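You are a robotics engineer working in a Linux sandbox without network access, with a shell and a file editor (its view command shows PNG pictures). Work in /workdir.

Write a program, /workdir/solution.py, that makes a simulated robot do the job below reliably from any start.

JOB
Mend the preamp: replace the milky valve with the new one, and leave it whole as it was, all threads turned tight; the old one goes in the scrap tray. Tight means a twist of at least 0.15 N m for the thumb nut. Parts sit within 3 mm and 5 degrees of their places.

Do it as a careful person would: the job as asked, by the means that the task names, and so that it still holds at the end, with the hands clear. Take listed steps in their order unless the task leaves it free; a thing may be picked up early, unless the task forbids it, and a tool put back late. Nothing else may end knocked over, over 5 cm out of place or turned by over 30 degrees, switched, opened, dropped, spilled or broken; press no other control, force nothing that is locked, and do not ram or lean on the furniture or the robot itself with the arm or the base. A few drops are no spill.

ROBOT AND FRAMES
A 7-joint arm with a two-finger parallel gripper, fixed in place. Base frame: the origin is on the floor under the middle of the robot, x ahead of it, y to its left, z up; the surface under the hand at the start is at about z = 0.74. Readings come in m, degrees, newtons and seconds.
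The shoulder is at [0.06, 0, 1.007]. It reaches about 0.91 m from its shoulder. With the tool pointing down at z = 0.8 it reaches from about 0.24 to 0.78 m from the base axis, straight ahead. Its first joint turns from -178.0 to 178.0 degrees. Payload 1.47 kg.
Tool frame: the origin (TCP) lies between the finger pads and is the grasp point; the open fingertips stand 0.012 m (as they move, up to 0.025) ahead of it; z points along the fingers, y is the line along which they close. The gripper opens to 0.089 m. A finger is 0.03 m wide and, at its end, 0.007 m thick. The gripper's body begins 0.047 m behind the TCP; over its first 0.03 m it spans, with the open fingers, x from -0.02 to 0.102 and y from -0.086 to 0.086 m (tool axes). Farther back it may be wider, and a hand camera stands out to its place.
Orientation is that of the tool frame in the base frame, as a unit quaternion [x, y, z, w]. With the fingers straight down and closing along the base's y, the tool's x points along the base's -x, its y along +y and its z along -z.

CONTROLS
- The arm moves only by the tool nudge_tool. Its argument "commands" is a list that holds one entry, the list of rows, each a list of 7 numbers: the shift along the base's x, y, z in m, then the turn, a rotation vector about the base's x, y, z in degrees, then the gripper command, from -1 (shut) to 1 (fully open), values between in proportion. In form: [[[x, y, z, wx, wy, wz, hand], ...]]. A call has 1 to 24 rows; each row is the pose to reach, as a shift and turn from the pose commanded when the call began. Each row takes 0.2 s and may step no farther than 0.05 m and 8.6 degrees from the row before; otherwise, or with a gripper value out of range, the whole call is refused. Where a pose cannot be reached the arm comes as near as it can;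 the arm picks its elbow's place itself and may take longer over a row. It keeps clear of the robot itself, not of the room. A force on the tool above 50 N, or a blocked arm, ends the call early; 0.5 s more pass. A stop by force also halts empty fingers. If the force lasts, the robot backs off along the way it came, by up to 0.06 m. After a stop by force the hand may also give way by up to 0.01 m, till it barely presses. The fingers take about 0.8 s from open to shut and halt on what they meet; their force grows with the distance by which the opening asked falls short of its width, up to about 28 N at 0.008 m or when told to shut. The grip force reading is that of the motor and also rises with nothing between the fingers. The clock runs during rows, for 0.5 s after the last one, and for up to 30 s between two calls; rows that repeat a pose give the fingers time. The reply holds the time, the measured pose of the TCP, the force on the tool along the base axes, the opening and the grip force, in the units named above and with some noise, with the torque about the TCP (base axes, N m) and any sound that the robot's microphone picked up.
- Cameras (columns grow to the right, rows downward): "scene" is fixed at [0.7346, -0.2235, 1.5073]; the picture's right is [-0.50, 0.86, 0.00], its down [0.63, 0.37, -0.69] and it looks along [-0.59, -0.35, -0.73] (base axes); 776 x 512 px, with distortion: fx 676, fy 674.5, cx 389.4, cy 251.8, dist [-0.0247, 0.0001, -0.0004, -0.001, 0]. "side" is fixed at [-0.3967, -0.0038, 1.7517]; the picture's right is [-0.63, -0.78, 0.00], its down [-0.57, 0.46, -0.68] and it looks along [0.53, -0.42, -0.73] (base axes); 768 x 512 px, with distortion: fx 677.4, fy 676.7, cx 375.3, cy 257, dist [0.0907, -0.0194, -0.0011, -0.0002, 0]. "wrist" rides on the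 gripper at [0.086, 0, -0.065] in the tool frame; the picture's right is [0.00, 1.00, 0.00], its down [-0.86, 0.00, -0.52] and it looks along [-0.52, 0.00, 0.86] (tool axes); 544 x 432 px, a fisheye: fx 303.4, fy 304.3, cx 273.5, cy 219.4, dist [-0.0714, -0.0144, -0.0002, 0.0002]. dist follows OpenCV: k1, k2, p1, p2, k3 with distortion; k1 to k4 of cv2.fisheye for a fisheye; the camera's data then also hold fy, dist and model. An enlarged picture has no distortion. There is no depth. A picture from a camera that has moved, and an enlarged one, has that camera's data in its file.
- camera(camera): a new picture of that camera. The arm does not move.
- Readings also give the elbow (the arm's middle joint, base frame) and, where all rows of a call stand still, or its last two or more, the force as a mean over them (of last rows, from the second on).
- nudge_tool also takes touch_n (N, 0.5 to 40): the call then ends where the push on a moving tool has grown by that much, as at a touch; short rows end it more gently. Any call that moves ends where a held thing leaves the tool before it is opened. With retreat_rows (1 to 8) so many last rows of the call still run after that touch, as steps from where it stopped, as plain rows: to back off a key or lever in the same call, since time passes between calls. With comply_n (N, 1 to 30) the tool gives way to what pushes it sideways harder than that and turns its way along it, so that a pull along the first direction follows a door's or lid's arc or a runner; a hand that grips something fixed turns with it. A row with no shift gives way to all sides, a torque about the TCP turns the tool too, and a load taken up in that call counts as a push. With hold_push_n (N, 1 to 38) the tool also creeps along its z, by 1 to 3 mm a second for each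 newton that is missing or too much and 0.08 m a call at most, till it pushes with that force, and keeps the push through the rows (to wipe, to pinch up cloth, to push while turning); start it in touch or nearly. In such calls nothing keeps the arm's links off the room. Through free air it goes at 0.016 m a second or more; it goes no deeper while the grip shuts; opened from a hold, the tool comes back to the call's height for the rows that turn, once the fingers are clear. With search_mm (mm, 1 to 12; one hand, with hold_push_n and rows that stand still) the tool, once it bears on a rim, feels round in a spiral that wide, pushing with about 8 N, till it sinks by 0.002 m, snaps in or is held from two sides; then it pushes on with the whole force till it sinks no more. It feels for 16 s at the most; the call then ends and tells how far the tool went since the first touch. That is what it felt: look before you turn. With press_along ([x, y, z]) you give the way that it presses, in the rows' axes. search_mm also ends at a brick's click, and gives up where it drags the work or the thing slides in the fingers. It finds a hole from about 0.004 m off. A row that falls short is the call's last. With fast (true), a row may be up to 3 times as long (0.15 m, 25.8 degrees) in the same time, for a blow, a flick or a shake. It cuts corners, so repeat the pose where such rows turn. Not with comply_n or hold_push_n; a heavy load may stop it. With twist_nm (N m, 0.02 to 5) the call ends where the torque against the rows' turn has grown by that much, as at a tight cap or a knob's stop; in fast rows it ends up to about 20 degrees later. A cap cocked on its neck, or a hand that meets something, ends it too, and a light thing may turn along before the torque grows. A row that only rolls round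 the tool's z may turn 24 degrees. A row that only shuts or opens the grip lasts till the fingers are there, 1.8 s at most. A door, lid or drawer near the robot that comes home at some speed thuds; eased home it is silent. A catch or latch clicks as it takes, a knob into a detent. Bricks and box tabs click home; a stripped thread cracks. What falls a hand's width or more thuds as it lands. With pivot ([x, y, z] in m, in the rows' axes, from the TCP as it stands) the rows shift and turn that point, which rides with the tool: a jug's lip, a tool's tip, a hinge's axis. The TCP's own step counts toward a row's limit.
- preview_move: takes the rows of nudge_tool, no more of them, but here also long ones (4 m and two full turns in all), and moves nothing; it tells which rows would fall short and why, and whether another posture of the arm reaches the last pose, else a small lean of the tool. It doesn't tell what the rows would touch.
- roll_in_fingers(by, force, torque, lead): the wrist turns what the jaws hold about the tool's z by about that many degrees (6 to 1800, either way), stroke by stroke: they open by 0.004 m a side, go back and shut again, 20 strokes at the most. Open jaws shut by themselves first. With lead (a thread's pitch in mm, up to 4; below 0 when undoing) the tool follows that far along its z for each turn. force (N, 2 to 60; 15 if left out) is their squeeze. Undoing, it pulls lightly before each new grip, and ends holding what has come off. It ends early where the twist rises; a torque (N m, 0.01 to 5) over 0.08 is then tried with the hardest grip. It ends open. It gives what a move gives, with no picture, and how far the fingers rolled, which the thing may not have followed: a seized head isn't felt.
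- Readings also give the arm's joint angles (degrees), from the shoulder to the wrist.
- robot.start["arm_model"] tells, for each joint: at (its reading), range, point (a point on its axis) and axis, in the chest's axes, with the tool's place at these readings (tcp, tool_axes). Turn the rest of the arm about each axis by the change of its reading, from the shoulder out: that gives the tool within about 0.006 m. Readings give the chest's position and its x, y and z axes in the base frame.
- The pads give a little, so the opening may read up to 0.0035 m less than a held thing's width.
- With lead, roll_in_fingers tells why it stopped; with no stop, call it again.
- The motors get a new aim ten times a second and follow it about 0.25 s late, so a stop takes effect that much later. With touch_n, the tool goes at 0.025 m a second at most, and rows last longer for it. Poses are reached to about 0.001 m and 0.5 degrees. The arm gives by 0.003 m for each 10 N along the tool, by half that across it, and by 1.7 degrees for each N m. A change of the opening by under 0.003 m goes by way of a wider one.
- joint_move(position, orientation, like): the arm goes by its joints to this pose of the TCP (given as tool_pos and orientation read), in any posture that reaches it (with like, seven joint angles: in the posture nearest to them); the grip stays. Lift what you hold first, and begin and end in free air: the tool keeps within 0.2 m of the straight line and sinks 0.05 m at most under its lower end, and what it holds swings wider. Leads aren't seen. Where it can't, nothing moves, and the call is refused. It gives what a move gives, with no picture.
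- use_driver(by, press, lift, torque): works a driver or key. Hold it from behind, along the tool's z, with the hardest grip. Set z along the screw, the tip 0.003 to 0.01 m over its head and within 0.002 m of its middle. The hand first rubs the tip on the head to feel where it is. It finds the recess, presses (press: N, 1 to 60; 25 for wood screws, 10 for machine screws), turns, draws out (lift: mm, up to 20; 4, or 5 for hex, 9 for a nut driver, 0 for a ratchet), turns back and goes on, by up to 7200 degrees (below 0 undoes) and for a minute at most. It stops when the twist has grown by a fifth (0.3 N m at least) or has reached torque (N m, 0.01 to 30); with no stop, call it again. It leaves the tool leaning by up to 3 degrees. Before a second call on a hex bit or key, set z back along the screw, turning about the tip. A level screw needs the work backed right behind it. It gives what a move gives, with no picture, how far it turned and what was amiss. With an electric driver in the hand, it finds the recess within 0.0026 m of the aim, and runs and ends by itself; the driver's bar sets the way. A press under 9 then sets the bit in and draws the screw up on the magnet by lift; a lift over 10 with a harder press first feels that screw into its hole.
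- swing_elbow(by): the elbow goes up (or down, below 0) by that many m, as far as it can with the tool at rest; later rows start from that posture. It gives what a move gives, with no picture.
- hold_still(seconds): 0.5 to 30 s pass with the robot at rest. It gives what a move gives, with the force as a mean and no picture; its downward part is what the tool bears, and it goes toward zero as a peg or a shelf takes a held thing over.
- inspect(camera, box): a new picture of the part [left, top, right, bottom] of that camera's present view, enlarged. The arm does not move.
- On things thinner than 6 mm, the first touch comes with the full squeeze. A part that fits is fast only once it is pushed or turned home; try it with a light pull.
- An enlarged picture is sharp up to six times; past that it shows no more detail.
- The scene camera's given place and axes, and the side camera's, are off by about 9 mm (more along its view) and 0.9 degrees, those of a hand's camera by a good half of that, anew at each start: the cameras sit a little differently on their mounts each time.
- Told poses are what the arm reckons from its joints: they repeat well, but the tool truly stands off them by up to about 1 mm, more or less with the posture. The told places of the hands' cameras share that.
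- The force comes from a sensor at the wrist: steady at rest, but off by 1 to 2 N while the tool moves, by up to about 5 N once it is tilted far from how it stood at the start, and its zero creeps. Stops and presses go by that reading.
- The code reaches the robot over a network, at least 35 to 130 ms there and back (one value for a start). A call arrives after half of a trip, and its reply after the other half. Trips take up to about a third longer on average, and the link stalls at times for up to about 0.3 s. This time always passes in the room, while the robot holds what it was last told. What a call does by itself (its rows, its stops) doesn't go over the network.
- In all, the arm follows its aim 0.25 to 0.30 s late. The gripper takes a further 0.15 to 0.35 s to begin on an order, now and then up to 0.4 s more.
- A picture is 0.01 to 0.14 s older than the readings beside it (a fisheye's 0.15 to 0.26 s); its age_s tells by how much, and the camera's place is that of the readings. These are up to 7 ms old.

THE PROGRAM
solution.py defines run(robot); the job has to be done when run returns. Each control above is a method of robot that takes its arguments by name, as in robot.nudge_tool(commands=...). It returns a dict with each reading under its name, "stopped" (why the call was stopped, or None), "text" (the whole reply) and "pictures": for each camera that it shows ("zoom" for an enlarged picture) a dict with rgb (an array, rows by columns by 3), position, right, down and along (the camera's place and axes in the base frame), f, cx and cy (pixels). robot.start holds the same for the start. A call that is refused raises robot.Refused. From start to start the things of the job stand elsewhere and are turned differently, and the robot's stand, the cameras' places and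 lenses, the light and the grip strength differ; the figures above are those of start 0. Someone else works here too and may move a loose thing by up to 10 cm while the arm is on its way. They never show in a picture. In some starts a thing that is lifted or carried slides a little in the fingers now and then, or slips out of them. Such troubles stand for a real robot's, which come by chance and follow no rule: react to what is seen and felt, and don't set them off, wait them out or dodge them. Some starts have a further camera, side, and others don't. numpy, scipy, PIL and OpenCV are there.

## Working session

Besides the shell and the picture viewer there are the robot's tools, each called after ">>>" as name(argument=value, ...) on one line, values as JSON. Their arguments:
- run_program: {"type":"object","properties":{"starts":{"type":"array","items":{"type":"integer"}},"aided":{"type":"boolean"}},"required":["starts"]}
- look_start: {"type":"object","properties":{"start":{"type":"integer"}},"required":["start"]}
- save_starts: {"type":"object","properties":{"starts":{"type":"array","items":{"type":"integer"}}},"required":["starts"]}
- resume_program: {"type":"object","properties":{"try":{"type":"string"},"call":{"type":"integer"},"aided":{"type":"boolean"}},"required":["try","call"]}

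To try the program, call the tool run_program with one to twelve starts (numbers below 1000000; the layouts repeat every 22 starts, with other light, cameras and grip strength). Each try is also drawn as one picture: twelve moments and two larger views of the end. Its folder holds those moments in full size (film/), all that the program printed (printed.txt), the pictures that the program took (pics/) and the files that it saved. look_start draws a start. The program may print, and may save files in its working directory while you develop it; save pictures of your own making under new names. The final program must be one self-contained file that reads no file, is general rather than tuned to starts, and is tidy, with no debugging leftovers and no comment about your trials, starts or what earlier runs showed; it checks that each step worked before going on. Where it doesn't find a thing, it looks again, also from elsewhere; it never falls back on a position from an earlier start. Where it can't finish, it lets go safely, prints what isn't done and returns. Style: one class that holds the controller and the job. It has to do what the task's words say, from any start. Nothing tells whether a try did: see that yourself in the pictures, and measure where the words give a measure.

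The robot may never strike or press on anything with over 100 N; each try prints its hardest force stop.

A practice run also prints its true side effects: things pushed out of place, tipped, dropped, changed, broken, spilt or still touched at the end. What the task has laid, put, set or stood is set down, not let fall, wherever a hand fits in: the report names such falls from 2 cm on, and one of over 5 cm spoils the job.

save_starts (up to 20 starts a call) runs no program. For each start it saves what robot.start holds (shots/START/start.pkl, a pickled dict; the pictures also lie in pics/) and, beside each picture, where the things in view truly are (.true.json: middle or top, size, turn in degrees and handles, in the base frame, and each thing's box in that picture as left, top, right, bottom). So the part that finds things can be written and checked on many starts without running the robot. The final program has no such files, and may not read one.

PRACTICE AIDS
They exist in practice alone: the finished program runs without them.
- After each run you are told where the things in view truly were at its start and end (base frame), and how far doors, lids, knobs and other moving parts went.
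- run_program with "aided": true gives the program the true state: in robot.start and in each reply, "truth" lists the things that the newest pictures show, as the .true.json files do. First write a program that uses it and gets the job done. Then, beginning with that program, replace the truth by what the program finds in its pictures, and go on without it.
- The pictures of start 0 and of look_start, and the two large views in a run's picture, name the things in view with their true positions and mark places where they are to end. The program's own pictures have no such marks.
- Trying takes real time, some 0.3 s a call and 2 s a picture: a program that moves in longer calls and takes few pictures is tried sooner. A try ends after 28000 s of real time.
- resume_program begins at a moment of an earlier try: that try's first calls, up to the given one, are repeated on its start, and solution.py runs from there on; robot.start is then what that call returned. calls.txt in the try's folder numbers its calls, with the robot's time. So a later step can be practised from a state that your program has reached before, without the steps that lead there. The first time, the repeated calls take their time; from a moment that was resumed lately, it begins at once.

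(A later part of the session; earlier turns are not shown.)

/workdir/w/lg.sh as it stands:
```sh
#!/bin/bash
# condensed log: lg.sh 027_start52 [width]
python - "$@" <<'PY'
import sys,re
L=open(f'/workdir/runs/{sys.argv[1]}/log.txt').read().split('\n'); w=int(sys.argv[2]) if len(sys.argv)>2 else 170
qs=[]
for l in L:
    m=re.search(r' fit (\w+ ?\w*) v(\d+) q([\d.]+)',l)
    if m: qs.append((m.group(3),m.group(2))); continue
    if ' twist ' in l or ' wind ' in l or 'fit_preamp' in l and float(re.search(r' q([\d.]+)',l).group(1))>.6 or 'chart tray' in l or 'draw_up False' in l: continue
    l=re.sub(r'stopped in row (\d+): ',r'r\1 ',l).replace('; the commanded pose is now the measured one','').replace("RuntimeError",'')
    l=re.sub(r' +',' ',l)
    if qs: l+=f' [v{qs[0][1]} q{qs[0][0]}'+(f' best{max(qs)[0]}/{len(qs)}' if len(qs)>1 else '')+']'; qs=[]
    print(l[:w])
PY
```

>>> run_program(starts=[224,225,226,227,228,229,230,231,232,233,234,235], aided=true)

```text
start 224: the program ran to its end; ended at 1111 s after 665 calls; force stops 0; side effects: none; picture: runs/042_start224/film.png
truly, at the start (base frame, m): valve guard middle [0.556, 0.145, 0.859], turned -90.0 degrees; thumb nut middle [0.556, 0.213, 0.892], turned -90.0 degrees; thumb nut middle [0.556, 0.077, 0.892], turned -90.0 degrees; valve middle [0.556, 0.171, 0.828], turned -90.0 degrees; new valve middle [0.425, 0.303, 0.782], turned 48.0 degrees; milky valve middle [0.556, 0.119, 0.828], turned -90.0 degrees; scrap tray top [0.675, 0.328, 0.744], turned -97.0 degrees; pop shield middle [0.585, -0.18, 0.869], turned -40.0 degrees; stand stem middle [0.495, -0.21, 0.78], turned -90.0 degrees; shield holder middle [0.585, -0.18, 0.752], turned -40.0 degrees; stand base middle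 [0.54, -0.328, 0.758], turned -90.0 degrees; preamp gain knob middle [0.513, 0.081, 0.764], turned to -140.0 degrees (shut -140.0, open 140.0); valve holder middle [0.654, -0.053, 0.751], turned -72.0 degrees
truly, at the end (base frame, m): valve guard middle [0.556, 0.146, 0.859], turned -90.0 degrees; thumb nut middle [0.555, 0.213, 0.892], turned 1.0 degrees; thumb nut middle [0.555, 0.077, 0.892], turned 102.0 degrees; valve middle [0.555, 0.171, 0.828], turned -90.0 degrees; new valve middle [0.555, 0.119, 0.828], turned -90.0 degrees; milky valve middle [0.671, 0.328, 0.759], turned 75.0 degrees; scrap tray top [0.676, 0.328, 0.744], turned -97.0 degrees; pop shield middle [0.585, -0.18, 0.869], turned -40.0 degrees; valve preamp middle [0.579, 0.145, 0.817], turned -90.0 degrees; preamp gain knob middle [0.513, 0.081, 0.764], turned to -140.0 degrees (shut -140.0, open 140.0); valve holder middle [0.654, -0.053, 0.751], turned -72.0 degrees
truly, parts that move: preamp gain knob turns from -140 (shut) to 140 (open) degrees: -140 at the start, -140 to -140 on the way, -140 at the end; red power switch turns from -14 (shut) to 14 (open) degrees: -14 at the start, -14 to -14 on the way, -14 at the end; desktop synth cutoff knob turns from -140 (shut) to 140 (open) degrees: 75 at the start, 75 to 75 on the way, 75 at the end; desktop synth volume knob turns from -140 (shut) to 140 (open) degrees: -60 at the start, -60 to -60 on the way, -60 at the end
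Setback: the new valve slipped out of the fingers.
Setback: the guard does not go over the studs.
Setback: the guard met something on its way down.
Setback: the guard met something on its way down.
Setback: the guard met something on its way down.
Setback: the left nut slipped out of the fingers.
The preamp is mended.
clock 1111.2 real 1449 looks 112

start 225: the program ran to its end; ended at 683 s after 395 calls; force stops 0; side effects: none; picture: runs/042_start225/film.png
truly, at the start (base frame, m): valve guard middle [0.245, -0.556, 0.859], turned -180.0 degrees; thumb nut middle [0.313, -0.556, 0.892], turned -180.0 degrees; thumb nut middle [0.177, -0.556, 0.892], turned -180.0 degrees; valve middle [0.271, -0.556, 0.828], turned -180.0 degrees; new valve middle [0.149, -0.383, 0.782], turned -61.0 degrees; milky valve middle [0.219, -0.556, 0.828], turned -180.0 degrees; scrap tray top [0.433, -0.566, 0.744], turned 168.0 degrees; preamp gain knob middle [0.181, -0.513, 0.764], turned to -140.0 degrees (shut -140.0, open 140.0); pop shield middle [-0.08, -0.585, 0.869], turned -130.0 degrees; valve preamp middle [0.245, -0.58, 0.817], turned -180.0 degrees; valve holder middle [0.027, -0.538, 0.751], turned 161.0 degrees; stand stem middle [-0.11, -0.495, 0.78], turned 180.0 degrees
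truly, at the end (base frame, m): valve guard middle [0.244, -0.556, 0.859], turned 180.0 degrees; thumb nut middle [0.313, -0.556, 0.892], turned -92.0 degrees; thumb nut middle [0.177, -0.556, 0.892], turned 17.0 degrees; valve middle [0.271, -0.556, 0.828], turned 180.0 degrees; new valve middle [0.219, -0.556, 0.828], turned -180.0 degrees; milky valve middle [0.436, -0.563, 0.759], turned 176.0 degrees; scrap tray top [0.433, -0.567, 0.744], turned 168.0 degrees; pop shield middle [-0.08, -0.585, 0.869], turned -130.0 degrees; valve preamp middle [0.245, -0.58, 0.817], turned 180.0 degrees; preamp gain knob middle [0.181, -0.513, 0.764], turned to -140.0 degrees (shut -140.0, open 140.0); leaflet middle [0.251, -0.826, 0.873], turned 165.0 degrees; valve holder middle [0.027, -0.538, 0.751], turned 161.0 degrees
truly, parts that move: preamp gain knob turns from -140 (shut) to 140 (open) degrees: -140 at the start, -140 to -140 on the way, -140 at the end; red power switch turns from -14 (shut) to 14 (open) degrees: -14 at the start, -14 to -14 on the way, -14 at the end; desktop synth cutoff knob turns from -140 (shut) to 140 (open) degrees: 75 at the start, 75 to 75 on the way, 75 at the end
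The preamp is mended.
clock 683.3 real 882 looks 50

start 226: the program ran to its end; ended at 773 s after 449 calls; force stops 0; side effects: none; picture: runs/042_start226/film.png
truly, at the start (base frame, m): valve guard middle [0.602, -0.326, 0.859], turned -135.0 degrees; thumb nut middle [0.65, -0.278, 0.892], turned -135.0 degrees; thumb nut middle [0.554, -0.374, 0.892], turned -135.0 degrees; valve middle [0.62, -0.308, 0.828], turned -135.0 degrees; new valve middle [0.298, -0.354, 0.755], turned -104.0 degrees; milky valve middle [0.583, -0.344, 0.828], turned -135.0 degrees; scrap tray top [0.739, -0.216, 0.744], turned -137.0 degrees; pop shield middle [0.392, -0.576, 0.869], turned -85.0 degrees; stand stem middle [0.307, -0.534, 0.78], turned -135.0 degrees; valve holder middle [0.395, -0.371, 0.751], turned -100.0 degrees; stand base middle [0.256, -0.649, 0.758], turned -135.0 degrees; shield holder middle [0.392, -0.576, 0.752], turned -85.0 degrees
truly, at the end (base frame, m): valve guard middle [0.601, -0.327, 0.859], turned -135.0 degrees; thumb nut middle [0.65, -0.278, 0.892], turned -53.0 degrees; thumb nut middle [0.553, -0.374, 0.892], turned 96.0 degrees; valve middle [0.62, -0.307, 0.828], turned -135.0 degrees; new valve middle [0.583, -0.344, 0.828], turned -134.0 degrees; milky valve middle [0.735, -0.214, 0.759], turned 34.0 degrees; scrap tray top [0.74, -0.217, 0.744], turned -137.0 degrees; pop shield middle [0.392, -0.576, 0.869], turned -85.0 degrees; preamp gain knob middle [0.526, -0.341, 0.764], turned to -140.0 degrees (shut -140.0, open 140.0); valve preamp middle [0.618, -0.343, 0.817], turned -135.0 degrees; valve holder middle [0.395, -0.371, 0.751], turned -100.0 degrees
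truly, parts that move: preamp gain knob turns from -140 (shut) to 140 (open) degrees: -140 at the start, -140 to -140 on the way, -140 at the end; red power switch turns from -14 (shut) to 14 (open) degrees: -14 at the start, -14 to -14 on the way, -14 at the end; desktop synth cutoff knob turns from -140 (shut) to 140 (open) degrees: 75 at the start, 75 to 75 on the way, 75 at the end
The preamp is mended.
clock 772.8 real 989 looks 61

start 227: the program ran to its end; ended at 694 s after 403 calls; force stops 0; side effects: none; picture: runs/042_start227/film.png
truly, at the start (base frame, m): valve guard middle [0.637, -0.291, 0.859], turned -135.0 degrees; thumb nut middle [0.685, -0.243, 0.892], turned -135.0 degrees; thumb nut middle [0.589, -0.339, 0.892], turned -135.0 degrees; valve middle [0.655, -0.272, 0.828], turned -135.0 degrees; new valve middle [0.503, -0.407, 0.782], turned -35.0 degrees; milky valve middle [0.619, -0.309, 0.828], turned -135.0 degrees; scrap tray top [0.729, -0.137, 0.744], turned -144.0 degrees; pop shield middle [0.428, -0.541, 0.869], turned -85.0 degrees; stand stem middle [0.343, -0.499, 0.78], turned -135.0 degrees
truly, at the end (base frame, m): valve guard middle [0.637, -0.29, 0.859], turned -135.0 degrees; thumb nut middle [0.685, -0.242, 0.892], turned -60.0 degrees; thumb nut middle [0.589, -0.339, 0.892], turned 82.0 degrees; valve middle [0.655, -0.272, 0.828], turned -135.0 degrees; new valve middle [0.618, -0.309, 0.828], turned -135.0 degrees; milky valve middle [0.727, -0.133, 0.759], turned 28.0 degrees; scrap tray top [0.731, -0.139, 0.744], turned -144.0 degrees; pop shield middle [0.428, -0.541, 0.869], turned -85.0 degrees; preamp gain knob middle [0.561, -0.306, 0.764], turned to -140.0 degrees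 (shut -140.0, open 140.0); valve preamp middle [0.654, -0.307, 0.817], turned -135.0 degrees; valve holder middle [0.464, -0.298, 0.751], turned -136.0 degrees
truly, parts that move: preamp gain knob turns from -140 (shut) to 140 (open) degrees: -140 at the start, -140 to -140 on the way, -140 at the end; red power switch turns from -14 (shut) to 14 (open) degrees: -14 at the start, -14 to -14 on the way, -14 at the end; desktop synth cutoff knob turns from -140 (shut) to 140 (open) degrees: 75 at the start, 75 to 75 on the way, 75 at the end
The preamp is mended.
clock 693.6 real 945 looks 50

start 228: the program ran to its end; ended at 798 s after 481 calls; force stops 0; side effects: none; picture: runs/042_start228/film.png
truly, at the start (base frame, m): valve guard middle [0.556, 0.095, 0.859], turned -90.0 degrees; thumb nut middle [0.556, 0.163, 0.892], turned -90.0 degrees; thumb nut middle [0.556, 0.027, 0.892], turned -90.0 degrees; valve middle [0.556, 0.121, 0.828], turned -90.0 degrees; new valve middle [0.507, -0.129, 0.782], turned -11.0 degrees; milky valve middle [0.556, 0.069, 0.828], turned -90.0 degrees; scrap tray top [0.615, 0.29, 0.744], turned -74.0 degrees; valve holder middle [0.418, 0.033, 0.751], turned -90.0 degrees; preamp gain knob middle [0.513, 0.031, 0.764], turned to -140.0 degrees (shut -140.0, open 140.0); valve preamp middle [0.58, 0.095, 0.817], turned -90.0 degrees; scrap tray middle [0.615, 0.29, 0.754], turned -74.0 degrees
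truly, at the end (base frame, m): valve guard middle [0.556, 0.095, 0.859], turned -90.0 degrees; thumb nut middle [0.555, 0.163, 0.892], turned -13.0 degrees; thumb nut middle [0.555, 0.027, 0.892], turned 105.0 degrees; valve middle [0.555, 0.121, 0.828], turned -90.0 degrees; new valve middle [0.555, 0.069, 0.828], turned -89.0 degrees; milky valve middle [0.62, 0.295, 0.759], turned -83.0 degrees; scrap tray top [0.613, 0.29, 0.744], turned -74.0 degrees; pop shield middle [0.585, -0.23, 0.869], turned -40.0 degrees; valve preamp middle [0.579, 0.095, 0.817], turned -90.0 degrees; preamp gain knob middle [0.513, 0.031, 0.764], turned to -140.0 degrees (shut -140.0, open 140.0); valve holder middle [0.418, 0.033, 0.751], turned -90.0 degrees
truly, parts that move: preamp gain knob turns from -140 (shut) to 140 (open) degrees: -140 at the start, -140 to -140 on the way, -140 at the end; red power switch turns from -14 (shut) to 14 (open) degrees: -14 at the start, -14 to -14 on the way, -14 at the end; desktop synth cutoff knob turns from -140 (shut) to 140 (open) degrees: 75 at the start, 75 to 75 on the way, 75 at the end; desktop synth volume knob turns from -140 (shut) to 140 (open) degrees: -60 at the start, -60 to -60 on the way, -60 at the end
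Setback: the right nut slipped out of the fingers.
The preamp is mended.
clock 797.7 real 1044 looks 69

start 229: the program ran to its end; ended at 809 s after 491 calls; force stops 0; side effects: none; picture: runs/042_start229/film.png
truly, at the start (base frame, m): valve guard middle [0.538, 0.39, 0.859], turned -45.0 degrees; thumb nut middle [0.49, 0.438, 0.892], turned -45.0 degrees; thumb nut middle [0.586, 0.342, 0.892], turned -45.0 degrees; valve middle [0.52, 0.408, 0.828], turned -45.0 degrees; new valve middle [0.649, 0.277, 0.782], turned 76.0 degrees; milky valve middle [0.556, 0.371, 0.828], turned -45.0 degrees; scrap tray top [0.434, 0.578, 0.744], turned -59.0 degrees
truly, at the end (base frame, m): valve guard middle [0.538, 0.39, 0.859], turned -45.0 degrees; thumb nut middle [0.49, 0.437, 0.892], turned 177.0 degrees; thumb nut middle [0.586, 0.341, 0.892], turned -178.0 degrees; valve middle [0.519, 0.408, 0.828], turned -45.0 degrees; new valve middle [0.556, 0.371, 0.828], turned -45.0 degrees; milky valve middle [0.433, 0.575, 0.759], turned 113.0 degrees; scrap tray top [0.435, 0.579, 0.744], turned -59.0 degrees; pop shield middle [0.788, 0.18, 0.869], turned 5.0 degrees; preamp gain knob middle [0.553, 0.314, 0.764], turned to -140.0 degrees (shut -140.0, open 140.0); valve preamp middle [0.555, 0.406, 0.817], turned -45.0 degrees; valve holder middle [0.551, 0.253, 0.751], turned -49.0 degrees
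truly, parts that move: red power switch turns from -14 (shut) to 14 (open) degrees: -14 at the start, -14 to -14 on the way, -14 at the end; preamp gain knob turns from -140 (shut) to 140 (open) degrees: -140 at the start, -140 to -140 on the way, -140 at the end; desktop synth cutoff knob turns from -140 (shut) to 140 (open) degrees: 75 at the start, 75 to 75 on the way, 75 at the end; desktop synth volume knob turns from -140 (shut) to 140 (open) degrees: -60 at the start, -60 to -60 on the way, -60 at the end
Setback: the preamp is not where it was.
Setback: the guard is not where it was thought to be.
The preamp is mended.
clock 808.5 real 1083 looks 77

start 230: the program ran to its end; ended at 720 s after 422 calls; force stops 0; side effects: none; picture: runs/042_start230/film.png
truly, at the start (base frame, m): valve guard middle [0.566, -0.291, 0.859], turned -135.0 degrees; thumb nut middle [0.614, -0.243, 0.892], turned -135.0 degrees; thumb nut middle [0.518, -0.339, 0.892], turned -135.0 degrees; valve middle [0.585, -0.272, 0.828], turned -135.0 degrees; new valve middle [0.668, -0.443, 0.782], turned -96.0 degrees; milky valve middle [0.548, -0.309, 0.828], turned -135.0 degrees; scrap tray top [0.745, -0.171, 0.744], turned -133.0 degrees
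truly, at the end (base frame, m): valve guard middle [0.566, -0.29, 0.859], turned -135.0 degrees; thumb nut middle [0.614, -0.242, 0.892], turned -70.0 degrees; thumb nut middle [0.518, -0.338, 0.892], turned 32.0 degrees; valve middle [0.584, -0.272, 0.828], turned -135.0 degrees; new valve middle [0.548, -0.309, 0.828], turned -135.0 degrees; milky valve middle [0.742, -0.171, 0.759], turned 38.0 degrees; scrap tray top [0.746, -0.171, 0.744], turned -133.0 degrees; pop shield middle [0.357, -0.541, 0.869], turned -85.0 degrees; valve preamp middle [0.583, -0.307, 0.817], turned -135.0 degrees; preamp gain knob middle [0.491, -0.305, 0.764], turned to -140.0 degrees (shut -140.0, open 140.0); valve holder middle [0.431, -0.413, 0.751], turned -118.0 degrees
truly, parts that move: red power switch turns from -14 (shut) to 14 (open) degrees: -14 at the start, -14 to -14 on the way, -14 at the end; preamp gain knob turns from -140 (shut) to 140 (open) degrees: -140 at the start, -140 to -140 on the way, -140 at the end; desktop synth cutoff knob turns from -140 (shut) to 140 (open) degrees: 75 at the start, 75 to 75 on the way, 75 at the end; desktop synth volume knob turns from -140 (shut) to 140 (open) degrees: -60 at the start, -60 to -60 on the way, -60 at the end
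The preamp is mended.
clock 719.9 real 953 looks 55

start 231: the program ran to its end; ended at 754 s after 446 calls; force stops 0; side effects: none; picture: runs/042_start231/film.png
truly, at the start (base frame, m): valve guard middle [0.531, -0.397, 0.859], turned -135.0 degrees; thumb nut middle [0.579, -0.349, 0.892], turned -135.0 degrees; thumb nut middle [0.483, -0.445, 0.892], turned -135.0 degrees; valve middle [0.549, -0.378, 0.828], turned -135.0 degrees; new valve middle [0.365, -0.575, 0.782], turned -67.0 degrees; milky valve middle [0.513, -0.415, 0.828], turned -135.0 degrees; scrap tray top [0.609, -0.229, 0.744], turned -130.0 degrees; valve holder middle [0.346, -0.415, 0.751], turned -146.0 degrees; pop shield middle [0.322, -0.647, 0.869], turned -85.0 degrees; preamp gain knob middle [0.456, -0.412, 0.764], turned to -140.0 degrees (shut -140.0, open 140.0); valve preamp middle [0.548, -0.414, 0.817], turned -135.0 degrees; stand stem middle [0.237, -0.605, 0.78], turned -135.0 degrees; shield holder middle [0.322, -0.647, 0.752], turned -85.0 degrees
truly, at the end (base frame, m): valve guard middle [0.433, -0.238, 0.773], turned -105.0 degrees; thumb nut middle [0.506, -0.312, 0.748], turned -86.0 degrees; thumb nut middle [0.39, -0.31, 0.748], turned -67.0 degrees; valve middle [0.549, -0.378, 0.828], turned -135.0 degrees; new valve middle [0.512, -0.415, 0.828], turned -135.0 degrees; milky valve middle [0.612, -0.233, 0.76], turned 59.0 degrees; scrap tray top [0.609, -0.229, 0.744], turned -130.0 degrees; preamp gain knob middle [0.455, -0.412, 0.764], turned to -140.0 degrees (shut -140.0, open 140.0); valve preamp middle [0.548, -0.414, 0.817], turned -135.0 degrees; valve holder middle [0.346, -0.415, 0.751], turned -146.0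 degrees; scrap tray middle [0.609, -0.229, 0.754], turned -130.0 degrees
truly, parts that move: preamp gain knob turns from -140 (shut) to 140 (open) degrees: -140 at the start, -140 to -140 on the way, -140 at the end; red power switch turns from -14 (shut) to 14 (open) degrees: -14 at the start, -14 to -14 on the way, -14 at the end; desktop synth cutoff knob turns from -140 (shut) to 140 (open) degrees: 75 at the start, 75 to 75 on the way, 75 at the end; desktop synth volume knob turns from -140 (shut) to 140 (open) degrees: -60 at the start, -60 to -60 on the way, -60 at the end
Setback: the left nut slipped out of the fingers.
Setback: the guard slipped out of the fingers.
Setback: the guard is not where it was thought to be.
Setback: the guard is not where it was thought to be.
Setback: the guard is not where it was thought to be.
Setback: the guard is not where it was thought to be.
Setback: the guard is not where it was thought to be.
Not done: refit the guard; refit and tighten the left nut; refit and tighten the right nut.
clock 753.6 real 905 looks 108

start 232: the program ran to its end; ended at 660 s after 388 calls; force stops 0; side effects: none; picture: runs/042_start232/film.png
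truly, at the start (base frame, m): valve guard middle [0.245, -0.506, 0.859], turned -180.0 degrees; thumb nut middle [0.313, -0.506, 0.892], turned -180.0 degrees; thumb nut middle [0.177, -0.506, 0.892], turned -180.0 degrees; valve middle [0.271, -0.506, 0.828], turned -180.0 degrees; new valve middle [0.225, -0.341, 0.782], turned 19.0 degrees; milky valve middle [0.219, -0.506, 0.828], turned -180.0 degrees; scrap tray top [0.435, -0.549, 0.744], turned -175.0 degrees; valve preamp middle [0.245, -0.53, 0.817], turned -180.0 degrees; preamp gain knob middle [0.181, -0.463, 0.764], turned to -140.0 degrees (shut -140.0, open 140.0); pop shield middle [-0.08, -0.535, 0.869], turned -130.0 degrees; valve holder middle [0.029, -0.465, 0.751], turned 150.0 degrees; scrap tray middle [0.435, -0.549, 0.754], turned -175.0 degrees; leaflet middle [0.275, -0.814, 0.873], turned -176.0 degrees; shield holder middle [-0.08, -0.535, 0.752], turned -130.0 degrees; stand stem middle [-0.11, -0.445, 0.78], turned 180.0 degrees
truly, at the end (base frame, m): valve guard middle [0.245, -0.506, 0.859], turned -180.0 degrees; thumb nut middle [0.313, -0.506, 0.892], turned -110.0 degrees; thumb nut middle [0.177, -0.506, 0.892], turned 17.0 degrees; valve middle [0.271, -0.506, 0.828], turned 180.0 degrees; new valve middle [0.219, -0.506, 0.828], turned 180.0 degrees; milky valve middle [0.433, -0.544, 0.759], turned -4.0 degrees; scrap tray top [0.435, -0.55, 0.744], turned -175.0 degrees; pop shield middle [-0.08, -0.535, 0.869], turned -130.0 degrees; valve preamp middle [0.245, -0.53, 0.817], turned 180.0 degrees; preamp gain knob middle [0.181, -0.463, 0.764], turned to -140.0 degrees (shut -140.0, open 140.0); valve holder middle [0.029, -0.465, 0.751], turned 150.0 degrees
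truly, parts that move: preamp gain knob turns from -140 (shut) to 140 (open) degrees: -140 at the start, -140 to -140 on the way, -140 at the end; red power switch turns from -14 (shut) to 14 (open) degrees: -14 at the start, -14 to -14 on the way, -14 at the end; desktop synth cutoff knob turns from -140 (shut) to 140 (open) degrees: 75 at the start, 75 to 75 on the way, 75 at the end
The preamp is mended.
clock 659.7 real 865 looks 50

start 233: the program ran to its end; ended at 676 s after 400 calls; force stops 0; side effects: none; picture: runs/042_start233/film.png
truly, at the start (base frame, m): valve guard middle [0.195, -0.556, 0.859], turned -180.0 degrees; thumb nut middle [0.263, -0.556, 0.892], turned -180.0 degrees; thumb nut middle [0.127, -0.556, 0.892], turned -180.0 degrees; valve middle [0.221, -0.556, 0.828], turned -180.0 degrees; new valve middle [0.069, -0.395, 0.782], turned -92.0 degrees; milky valve middle [0.169, -0.556, 0.828], turned -180.0 degrees; scrap tray top [0.396, -0.514, 0.744], turned 0.0 degrees; pop shield middle [-0.13, -0.585, 0.869], turned -130.0 degrees; preamp gain knob middle [0.131, -0.513, 0.764], turned to -140.0 degrees (shut -140.0, open 140.0); valve holder middle [0.021, -0.576, 0.751], turned -175.0 degrees; valve preamp middle [0.195, -0.58, 0.817], turned -180.0 degrees; stand stem middle [-0.16, -0.495, 0.78], turned 180.0 degrees; shield holder middle [-0.13, -0.585, 0.752], turned -130.0 degrees; leaflet middle [0.182, -0.801, 0.873], turned -167.0 degrees
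truly, at the end (base frame, m): valve guard middle [0.195, -0.556, 0.859], turned -180.0 degrees; thumb nut middle [0.263, -0.556, 0.892], turned -163.0 degrees; thumb nut middle [0.127, -0.555, 0.892], turned 9.0 degrees; valve middle [0.221, -0.555, 0.828], turned 180.0 degrees; new valve middle [0.169, -0.555, 0.828], turned -179.0 degrees; milky valve middle [0.398, -0.517, 0.759], turned 171.0 degrees; scrap tray top [0.395, -0.512, 0.744], turned 0.0 degrees; pop shield middle [-0.13, -0.585, 0.869], turned -130.0 degrees; valve preamp middle [0.195, -0.579, 0.817], turned 180.0 degrees; preamp gain knob middle [0.131, -0.513, 0.764], turned to -140.0 degrees (shut -140.0, open 140.0); leaflet middle [0.182, -0.801, 0.873], turned -167.0 degrees; valve holder middle [0.021, -0.576, 0.751], turned -175.0 degrees
truly, parts that move: preamp gain knob turns from -140 (shut) to 140 (open) degrees: -140 at the start, -140 to -140 on the way, -140 at the end; red power switch turns from -14 (shut) to 14 (open) degrees: -14 at the start, -14 to -14 on the way, -14 at the end; desktop synth cutoff knob turns from -140 (shut) to 140 (open) degrees: 75 at the start, 75 to 75 on the way, 75 at the end
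The preamp is mended.
clock 675.8 real 903 looks 49

start 234: the program ran to its end; ended at 690 s after 403 calls; force stops 0; side effects: none; picture: runs/042_start234/film.png
truly, at the start (base frame, m): valve guard middle [0.496, -0.432, 0.859], turned -135.0 degrees; thumb nut middle [0.544, -0.384, 0.892], turned -135.0 degrees; thumb nut middle [0.448, -0.48, 0.892], turned -135.0 degrees; valve middle [0.514, -0.414, 0.828], turned -135.0 degrees; new valve middle [0.378, -0.599, 0.782], turned -35.0 degrees; milky valve middle [0.477, -0.45, 0.828], turned -135.0 degrees; scrap tray top [0.64, -0.342, 0.744], turned -134.0 degrees; preamp gain knob middle [0.42, -0.447, 0.764], turned to -140.0 degrees (shut -140.0, open 140.0); valve preamp middle [0.513, -0.449, 0.817], turned -135.0 degrees; scrap tray middle [0.64, -0.342, 0.754], turned -134.0 degrees; yellow synth lead middle [0.719, -0.222, 0.743]
truly, at the end (base frame, m): valve guard middle [0.496, -0.432, 0.859], turned -135.0 degrees; thumb nut middle [0.544, -0.384, 0.892], turned 71.0 degrees; thumb nut middle [0.447, -0.479, 0.892], turned 83.0 degrees; valve middle [0.514, -0.413, 0.828], turned -135.0 degrees; new valve middle [0.477, -0.45, 0.828], turned -134.0 degrees; milky valve middle [0.635, -0.34, 0.759], turned 38.0 degrees; scrap tray top [0.642, -0.344, 0.744], turned -134.0 degrees; pop shield middle [0.286, -0.682, 0.869], turned -85.0 degrees; preamp gain knob middle [0.42, -0.446, 0.764], turned to -140.0 degrees (shut -140.0, open 140.0); valve preamp middle [0.512, -0.449, 0.817], turned -135.0 degrees; valve holder middle [0.322, -0.539, 0.751], turned -99.0 degrees
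truly, parts that move: preamp gain knob turns from -140 (shut) to 140 (open) degrees: -140 at the start, -140 to -140 on the way, -140 at the end; red power switch turns from -14 (shut) to 14 (open) degrees: -14 at the start, -14 to -14 on the way, -14 at the end; desktop synth cutoff knob turns from -140 (shut) to 140 (open) degrees: 75 at the start, 75 to 75 on the way, 75 at the end
The preamp is mended.
clock 689.8 real 898 looks 50

start 235: the program ran to its end; ended at 692 s after 391 calls; force stops 0; side effects: none; picture: runs/042_start235/film.png
truly, at the start (base frame, m): valve guard middle [0.556, 0.095, 0.859], turned -90.0 degrees; thumb nut middle [0.556, 0.163, 0.892], turned -90.0 degrees; thumb nut middle [0.556, 0.027, 0.892], turned -90.0 degrees; valve middle [0.556, 0.121, 0.828], turned -90.0 degrees; new valve middle [0.494, -0.13, 0.782], turned 104.0 degrees; milky valve middle [0.556, 0.069, 0.828], turned -90.0 degrees; scrap tray top [0.559, 0.291, 0.744], turned -81.0 degrees; preamp gain knob middle [0.513, 0.031, 0.764], turned to -140.0 degrees (shut -140.0, open 140.0); valve preamp middle [0.58, 0.095, 0.817], turned -90.0 degrees; pop shield middle [0.585, -0.23, 0.869], turned -40.0 degrees; valve holder middle [0.606, -0.092, 0.751], turned -73.0 degrees; scrap tray middle [0.559, 0.291, 0.754], turned -81.0 degrees
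truly, at the end (base frame, m): valve guard middle [0.556, 0.095, 0.859], turned -90.0 degrees; thumb nut middle [0.556, 0.163, 0.892], turned -5.0 degrees; thumb nut middle [0.555, 0.027, 0.892], turned 80.0 degrees; valve middle [0.556, 0.121, 0.828], turned -90.0 degrees; new valve middle [0.556, 0.069, 0.828], turned -89.0 degrees; milky valve middle [0.563, 0.292, 0.759], turned 108.0 degrees; scrap tray top [0.559, 0.291, 0.744], turned -81.0 degrees; pop shield middle [0.585, -0.23, 0.869], turned -40.0 degrees; valve preamp middle [0.58, 0.095, 0.817], turned -90.0 degrees; preamp gain knob middle [0.513, 0.031, 0.764], turned to -140.0 degrees (shut -140.0, open 140.0); valve holder middle [0.606, -0.092, 0.751], turned -73.0 degrees
truly, parts that move: preamp gain knob turns from -140 (shut) to 140 (open) degrees: -140 at the start, -140 to -140 on the way, -140 at the end; red power switch turns from -14 (shut) to 14 (open) degrees: -14 at the start, -14 to -14 on the way, -14 at the end; desktop synth cutoff knob turns from -140 (shut) to 140 (open) degrees: 75 at the start, 75 to 75 on the way, 75 at the end; desktop synth volume knob turns from -140 (shut) to 140 (open) degrees: -60 at the start, -60 to -60 on the way, -60 at the end
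The preamp is mended.
clock 691.5 real 884 looks 49
```

```bash
cd /workdir && w/lg.sh 042_start224 175 | sed -n '/== refit_guard/,/== refit_nut/p' | grep -v 'chart [lro]' | head -48; echo; grep -B3 'SETBACK.*preamp is not' runs/042_start229/log.txt | cut -c1-200; echo; w/lg.sh 042_start231 170 | grep -B5 -A14 'guard slipped' | grep -v 'chart [lro]'
```

```text
 632.3 == refit_guard call 371
 634.9 grasp guard h -40 lean 0 room 44 arm [ 0.28 0. 28.91 -75.51]
 641.2 located guard at (300.7,-180.0,764.3) lean 0.0 err (-0.1,0.8,0.3) tilt 0 yaw -0 [v69 q1.00]
 641.2 grasp guard h -45 lean 0 room 47 arm [ 0.28 0. 28.94 -71.06]
 643.8 located guard at (300.5,-180.2,764.6) lean 0.0 err (-0.3,1.0,0.6) tilt 0 yaw -0 [v70 q1.00]
 654.5 in hand guard change (0.0,0.0,0.0) at (0.5,0.4,939.1) lean 0.3 err (0.1,-0.8,12.1) tilt 0 yaw 0 [v71 q0.29]
 658.7 ! 389 {'touch_n': 5} z 0.9011 F [-0.9, -0.2, 1.0] r5 the force on the tool changed by as much as was asked; the commanded pose now lies on the row's line, as far along 
 660.4 ! 390 {'touch_n': 5} z 0.9011 F [-0.2, -0.2, 0.4] r4 the force on the tool changed by as much as was asked; the commanded pose now lies on the row's line, as far along 
 661.7 lower gap 12.2 push 0.4
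 661.7 ! 391 {'hold_push_n': 5, 'search_mm': 4} z 0.9009 F [-0.3, 0.7, 1.0] the tool went since the first touch: [-0.0008, -0.0014, 0.0] | r2 it sank and bears again, or is he
 667.5 SETBACK ('the guard does not go over the studs') ['refit_guard', 'require'] call 391 view 71
 667.5 == recover call 391
 671.7 draw_up True 15.1 [-0.94, -1.27, -1.2]
 673.3 place guard (-180.0,-160.0,789.0) h 15 room 102 arm [ 0.39 0.18 35.75 -61.09]
 676.5 in hand guard change (1.3,-0.0,4.6) at (-177.7,-160.2,794.5) lean 6.8 err (0.4,-1.7,7.5) tilt 1 yaw 0 [v72 q0.42]
 677.6 ! 399 {'touch_n': 3} z 0.8148 F [-0.2, -0.4, -0.2] r3 the force on the tool changed by as much as was asked; the commanded pose now lies on the row's line, as far along
 678.9 ! 400 {'touch_n': 3} z 0.8147 F [0.0, 0.0, 0.0] r3 the force on the tool changed by as much as was asked; the commanded pose now lies on the row's line, as far along as
 680.1 ! 401 {'touch_n': 3} z 0.8147 F [-0.5, -0.3, 1.1] r3 the force on the tool changed by as much as was asked; the commanded pose now lies on the row's line, as far along 
 681.3 lower gap 16.4 push 1.1
 681.3 SETBACK ('the guard met something on its way down') ['recover', 'stand_clear', 'park', 'bring_down', 'require'] call 401 view 72
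 681.3 == recover call 401
 685.5 draw_up True 14.8 [-1.12, -1.19, -1.11]
 687.1 place guard (-180.0,-160.0,789.0) h -0 room 95 arm [ 0.37 10.48 29.65 -56.32]
 688.9 in hand guard change (-0.0,0.1,1.5) at (-179.7,-159.9,797.5) lean 0.3 err (-0.4,-2.7,6.5) tilt 7 yaw 0 [v73 q0.42]
 690.0 ! 409 {'touch_n': 3} z 0.8148 F [-0.2, -0.5, -1.0] r4 the force on the tool changed by as much as was asked; the commanded pose now lies on the row's line, as far along
 691.3 ! 410 {'touch_n': 3} z 0.8144 F [0.1, -0.1, 0.0] r3 the force on the tool changed by as much as was asked; the commanded pose now lies on the row's line, as far along a
 692.5 ! 411 {'touch_n': 3} z 0.8143 F [-0.5, 0.0, 0.4] r3 the force on the tool changed by as much as was asked; the commanded pose now lies on the row's line, as far along a
 693.7 lower gap 14.6 push 0.4
 693.7 SETBACK ('the guard met something on its way down') ['recover', 'stand_clear', 'park', 'bring_down', 'require'] call 411 view 73
 693.7 == recover call 411
 697.9 draw_up True 15.0 [-1.28, -1.14, -1.1]
 699.5 place guard (-180.0,-180.0,789.0) h -0 room 107 arm [ 0.36 11.19 28.42 -55.28]
 701.9 in hand guard change (-0.5,-0.0,1.0) at (-180.2,-180.9,798.1) lean 0.7 err (-0.4,-2.3,5.1) tilt 7 yaw 1 [v74 q0.44]
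 703.0 ! 420 {'touch_n': 3} z 0.8138 F [-0.3, -0.3, -1.2] r5 the force on the tool changed by as much as was asked; the commanded pose now lies on the row's line, as far along
 704.5 ! 421 {'touch_n': 3} z 0.8134 F [-0.2, -0.4, 0.5] r3 the force on the tool changed by as much as was asked; the commanded pose now lies on the row's line, as far along 
 705.8 ! 422 {'touch_n': 3} z 0.8129 F [-0.2, -0.1, -0.5] r3 the force on the tool changed by as much as was asked; the commanded pose now lies on the row's line, as far along
 707.0 ! 423 {'touch_n': 3} z 0.8132 F [0.0, -0.1, 0.1] r3 the force on the tool changed by as much as was asked; the commanded pose now lies on the row's line, as far along a
 708.2 lower gap 12.4 push 0.1
 708.2 SETBACK ('the guard met something on its way down') ['recover', 'stand_clear', 'park', 'bring_down', 'require'] call 423 view 74
 708.2 == recover call 423
 712.4 draw_up True 14.8 [-1.04, -1.18, -1.24]
 714.0 place guard (-180.0,-180.0,789.0) h -0 room 109 arm [ 0.36 9.9 29.2 -53.99]
 716.4 in hand guard change (-0.1,0.0,2.0) at (-181.5,-180.5,796.8) lean 2.0 err (0.1,-1.9,2.8) tilt 6 yaw 0 [v75 q0.47]
 717.5 ! 432 {'touch_n': 3} z 0.8112 F [-0.3, -0.2, -0.7] r5 the force on the tool changed by as much as was asked; the commanded pose now lies on the row's line, as far along
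 719.2 ! 433 {'touch_n': 3} z 0.8111 F [-0.1, -0.5, 0.7] r3 the force on the tool changed by as much as was asked; the commanded pose now lies on the row's line, as far along 
 720.4 ! 434 {'touch_n': 3} z 0.8111 F [-0.8, 0.1, -1.0] r3 the force on the tool changed by as much as was asked; the commanded pose now lies on the row's line, as far along 
 721.7 lower gap 8.2 push -1.0
 721.7 let go at [0.3759 0.3244 0.8111] F [-0.8, 0.1, -1.0] grip 27.4 0.0522

 454.3  == refit_guard call 273
 456.6  fit_preamp v43 q0.79 stray 1.9
 456.6  fit_preamp v43 q0.97 stray 5.8
 456.6  SETBACK RuntimeError('the preamp is not where it was') ['refit_guard', 'confirm_preamp', 'require'] call 276 view 43

 493.0 grasp guard h -0 lean 0 room 52 arm [ 0.35 0. 32.2 -68.38]
 497.8 located guard at (-100.1,-220.0,764.2) lean 0.0 err (0.8,-0.1,0.2) tilt 0 yaw 0 [v52 q1.00]
 497.8 grasp guard h 0 lean 0 room 52 arm [ 0.35 0. 32.19 -68.92]
 500.5 located guard at (-99.8,-220.1,764.6) lean 0.0 err (0.5,-0.2,0.6) tilt 0 yaw 0 [v53 q1.00]
 507.8 ! 297 {} z 0.9639 F [-1.4, -2.2, -1.1] r9 the held thing left the tool
 510.1 SETBACK ('the guard slipped out of the fingers') ['refit_guard', 'travel', 'follow', 'nudge', 'nudge'] call 297 view 53
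 510.1 == recover call 297
 543.3 chart guard at (-52.0,-168.0,764.5) lean 0.0 err (16.4,-2.9,-8.5) tilt 174 yaw -10
 543.3 preamp at (0.0,0.0,859.5) lean 0.0 err (98.2,-158.6,86.5) tilt 174 yaw -30 mount (1.1,1.5,5.6)
 543.3 == refit_guard call 320
 551.6 grasp guard h -160 lean 0 room 4 arm [ 0.38 0. 34.56 83.36]
 556.0 SETBACK ('the guard is not where it was thought to be') ['refit_guard', 'pick_up', 'locate', 'locate'] call 326 view 64 [v64 q0.17]
 556.0 == recover call 326
 597.1 chart guard at (-8.0,-156.0,764.5) lean 0.0 err (-6.3,-42.5,-8.5) tilt 174 yaw -0
```

```bash
cd /workdir; ls; wc -l src/*.py; cat mk.sh; ls runs | tail -30
```

```text
__pycache__
d
good_039.py
mk.sh
pics
runs
shots
solution.py
src
src_bak_039
src_bak_1530
src_bak_1715
src_bak_1810
src_bak_2010
src_bak_2210
start0
w
   398 src/a2_map.py
   515 src/a_head.py
   935 src/b_class.py
    17 src/x_hand.py
     5 src/x_nut.py
     7 src/x_off.py
    28 src/x_tight.py
    41 src/y_drop.py
   116 src/z_dev.py
  2062 total
#!/bin/bash
cd /workdir; cat src/a_head.py src/a2_map.py src/b_class.py > solution.py
for f in "$@"; do cat src/$f.py >> solution.py; done
python -m py_compile solution.py && (python -m pyflakes solution.py 2>/dev/null | head; wc -l solution.py)
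039_start208
039_start209
039_start210
039_start211
040_start212
040_start213
040_start214
040_start215
040_start216
040_start217
040_start218
040_start219
040_start220
040_start221
040_start222
040_start223
041_start217
041_start222
042_start224
042_start225
042_start226
042_start227
042_start228
042_start229
042_start230
042_start231
042_start232
042_start233
042_start234
042_start235
```

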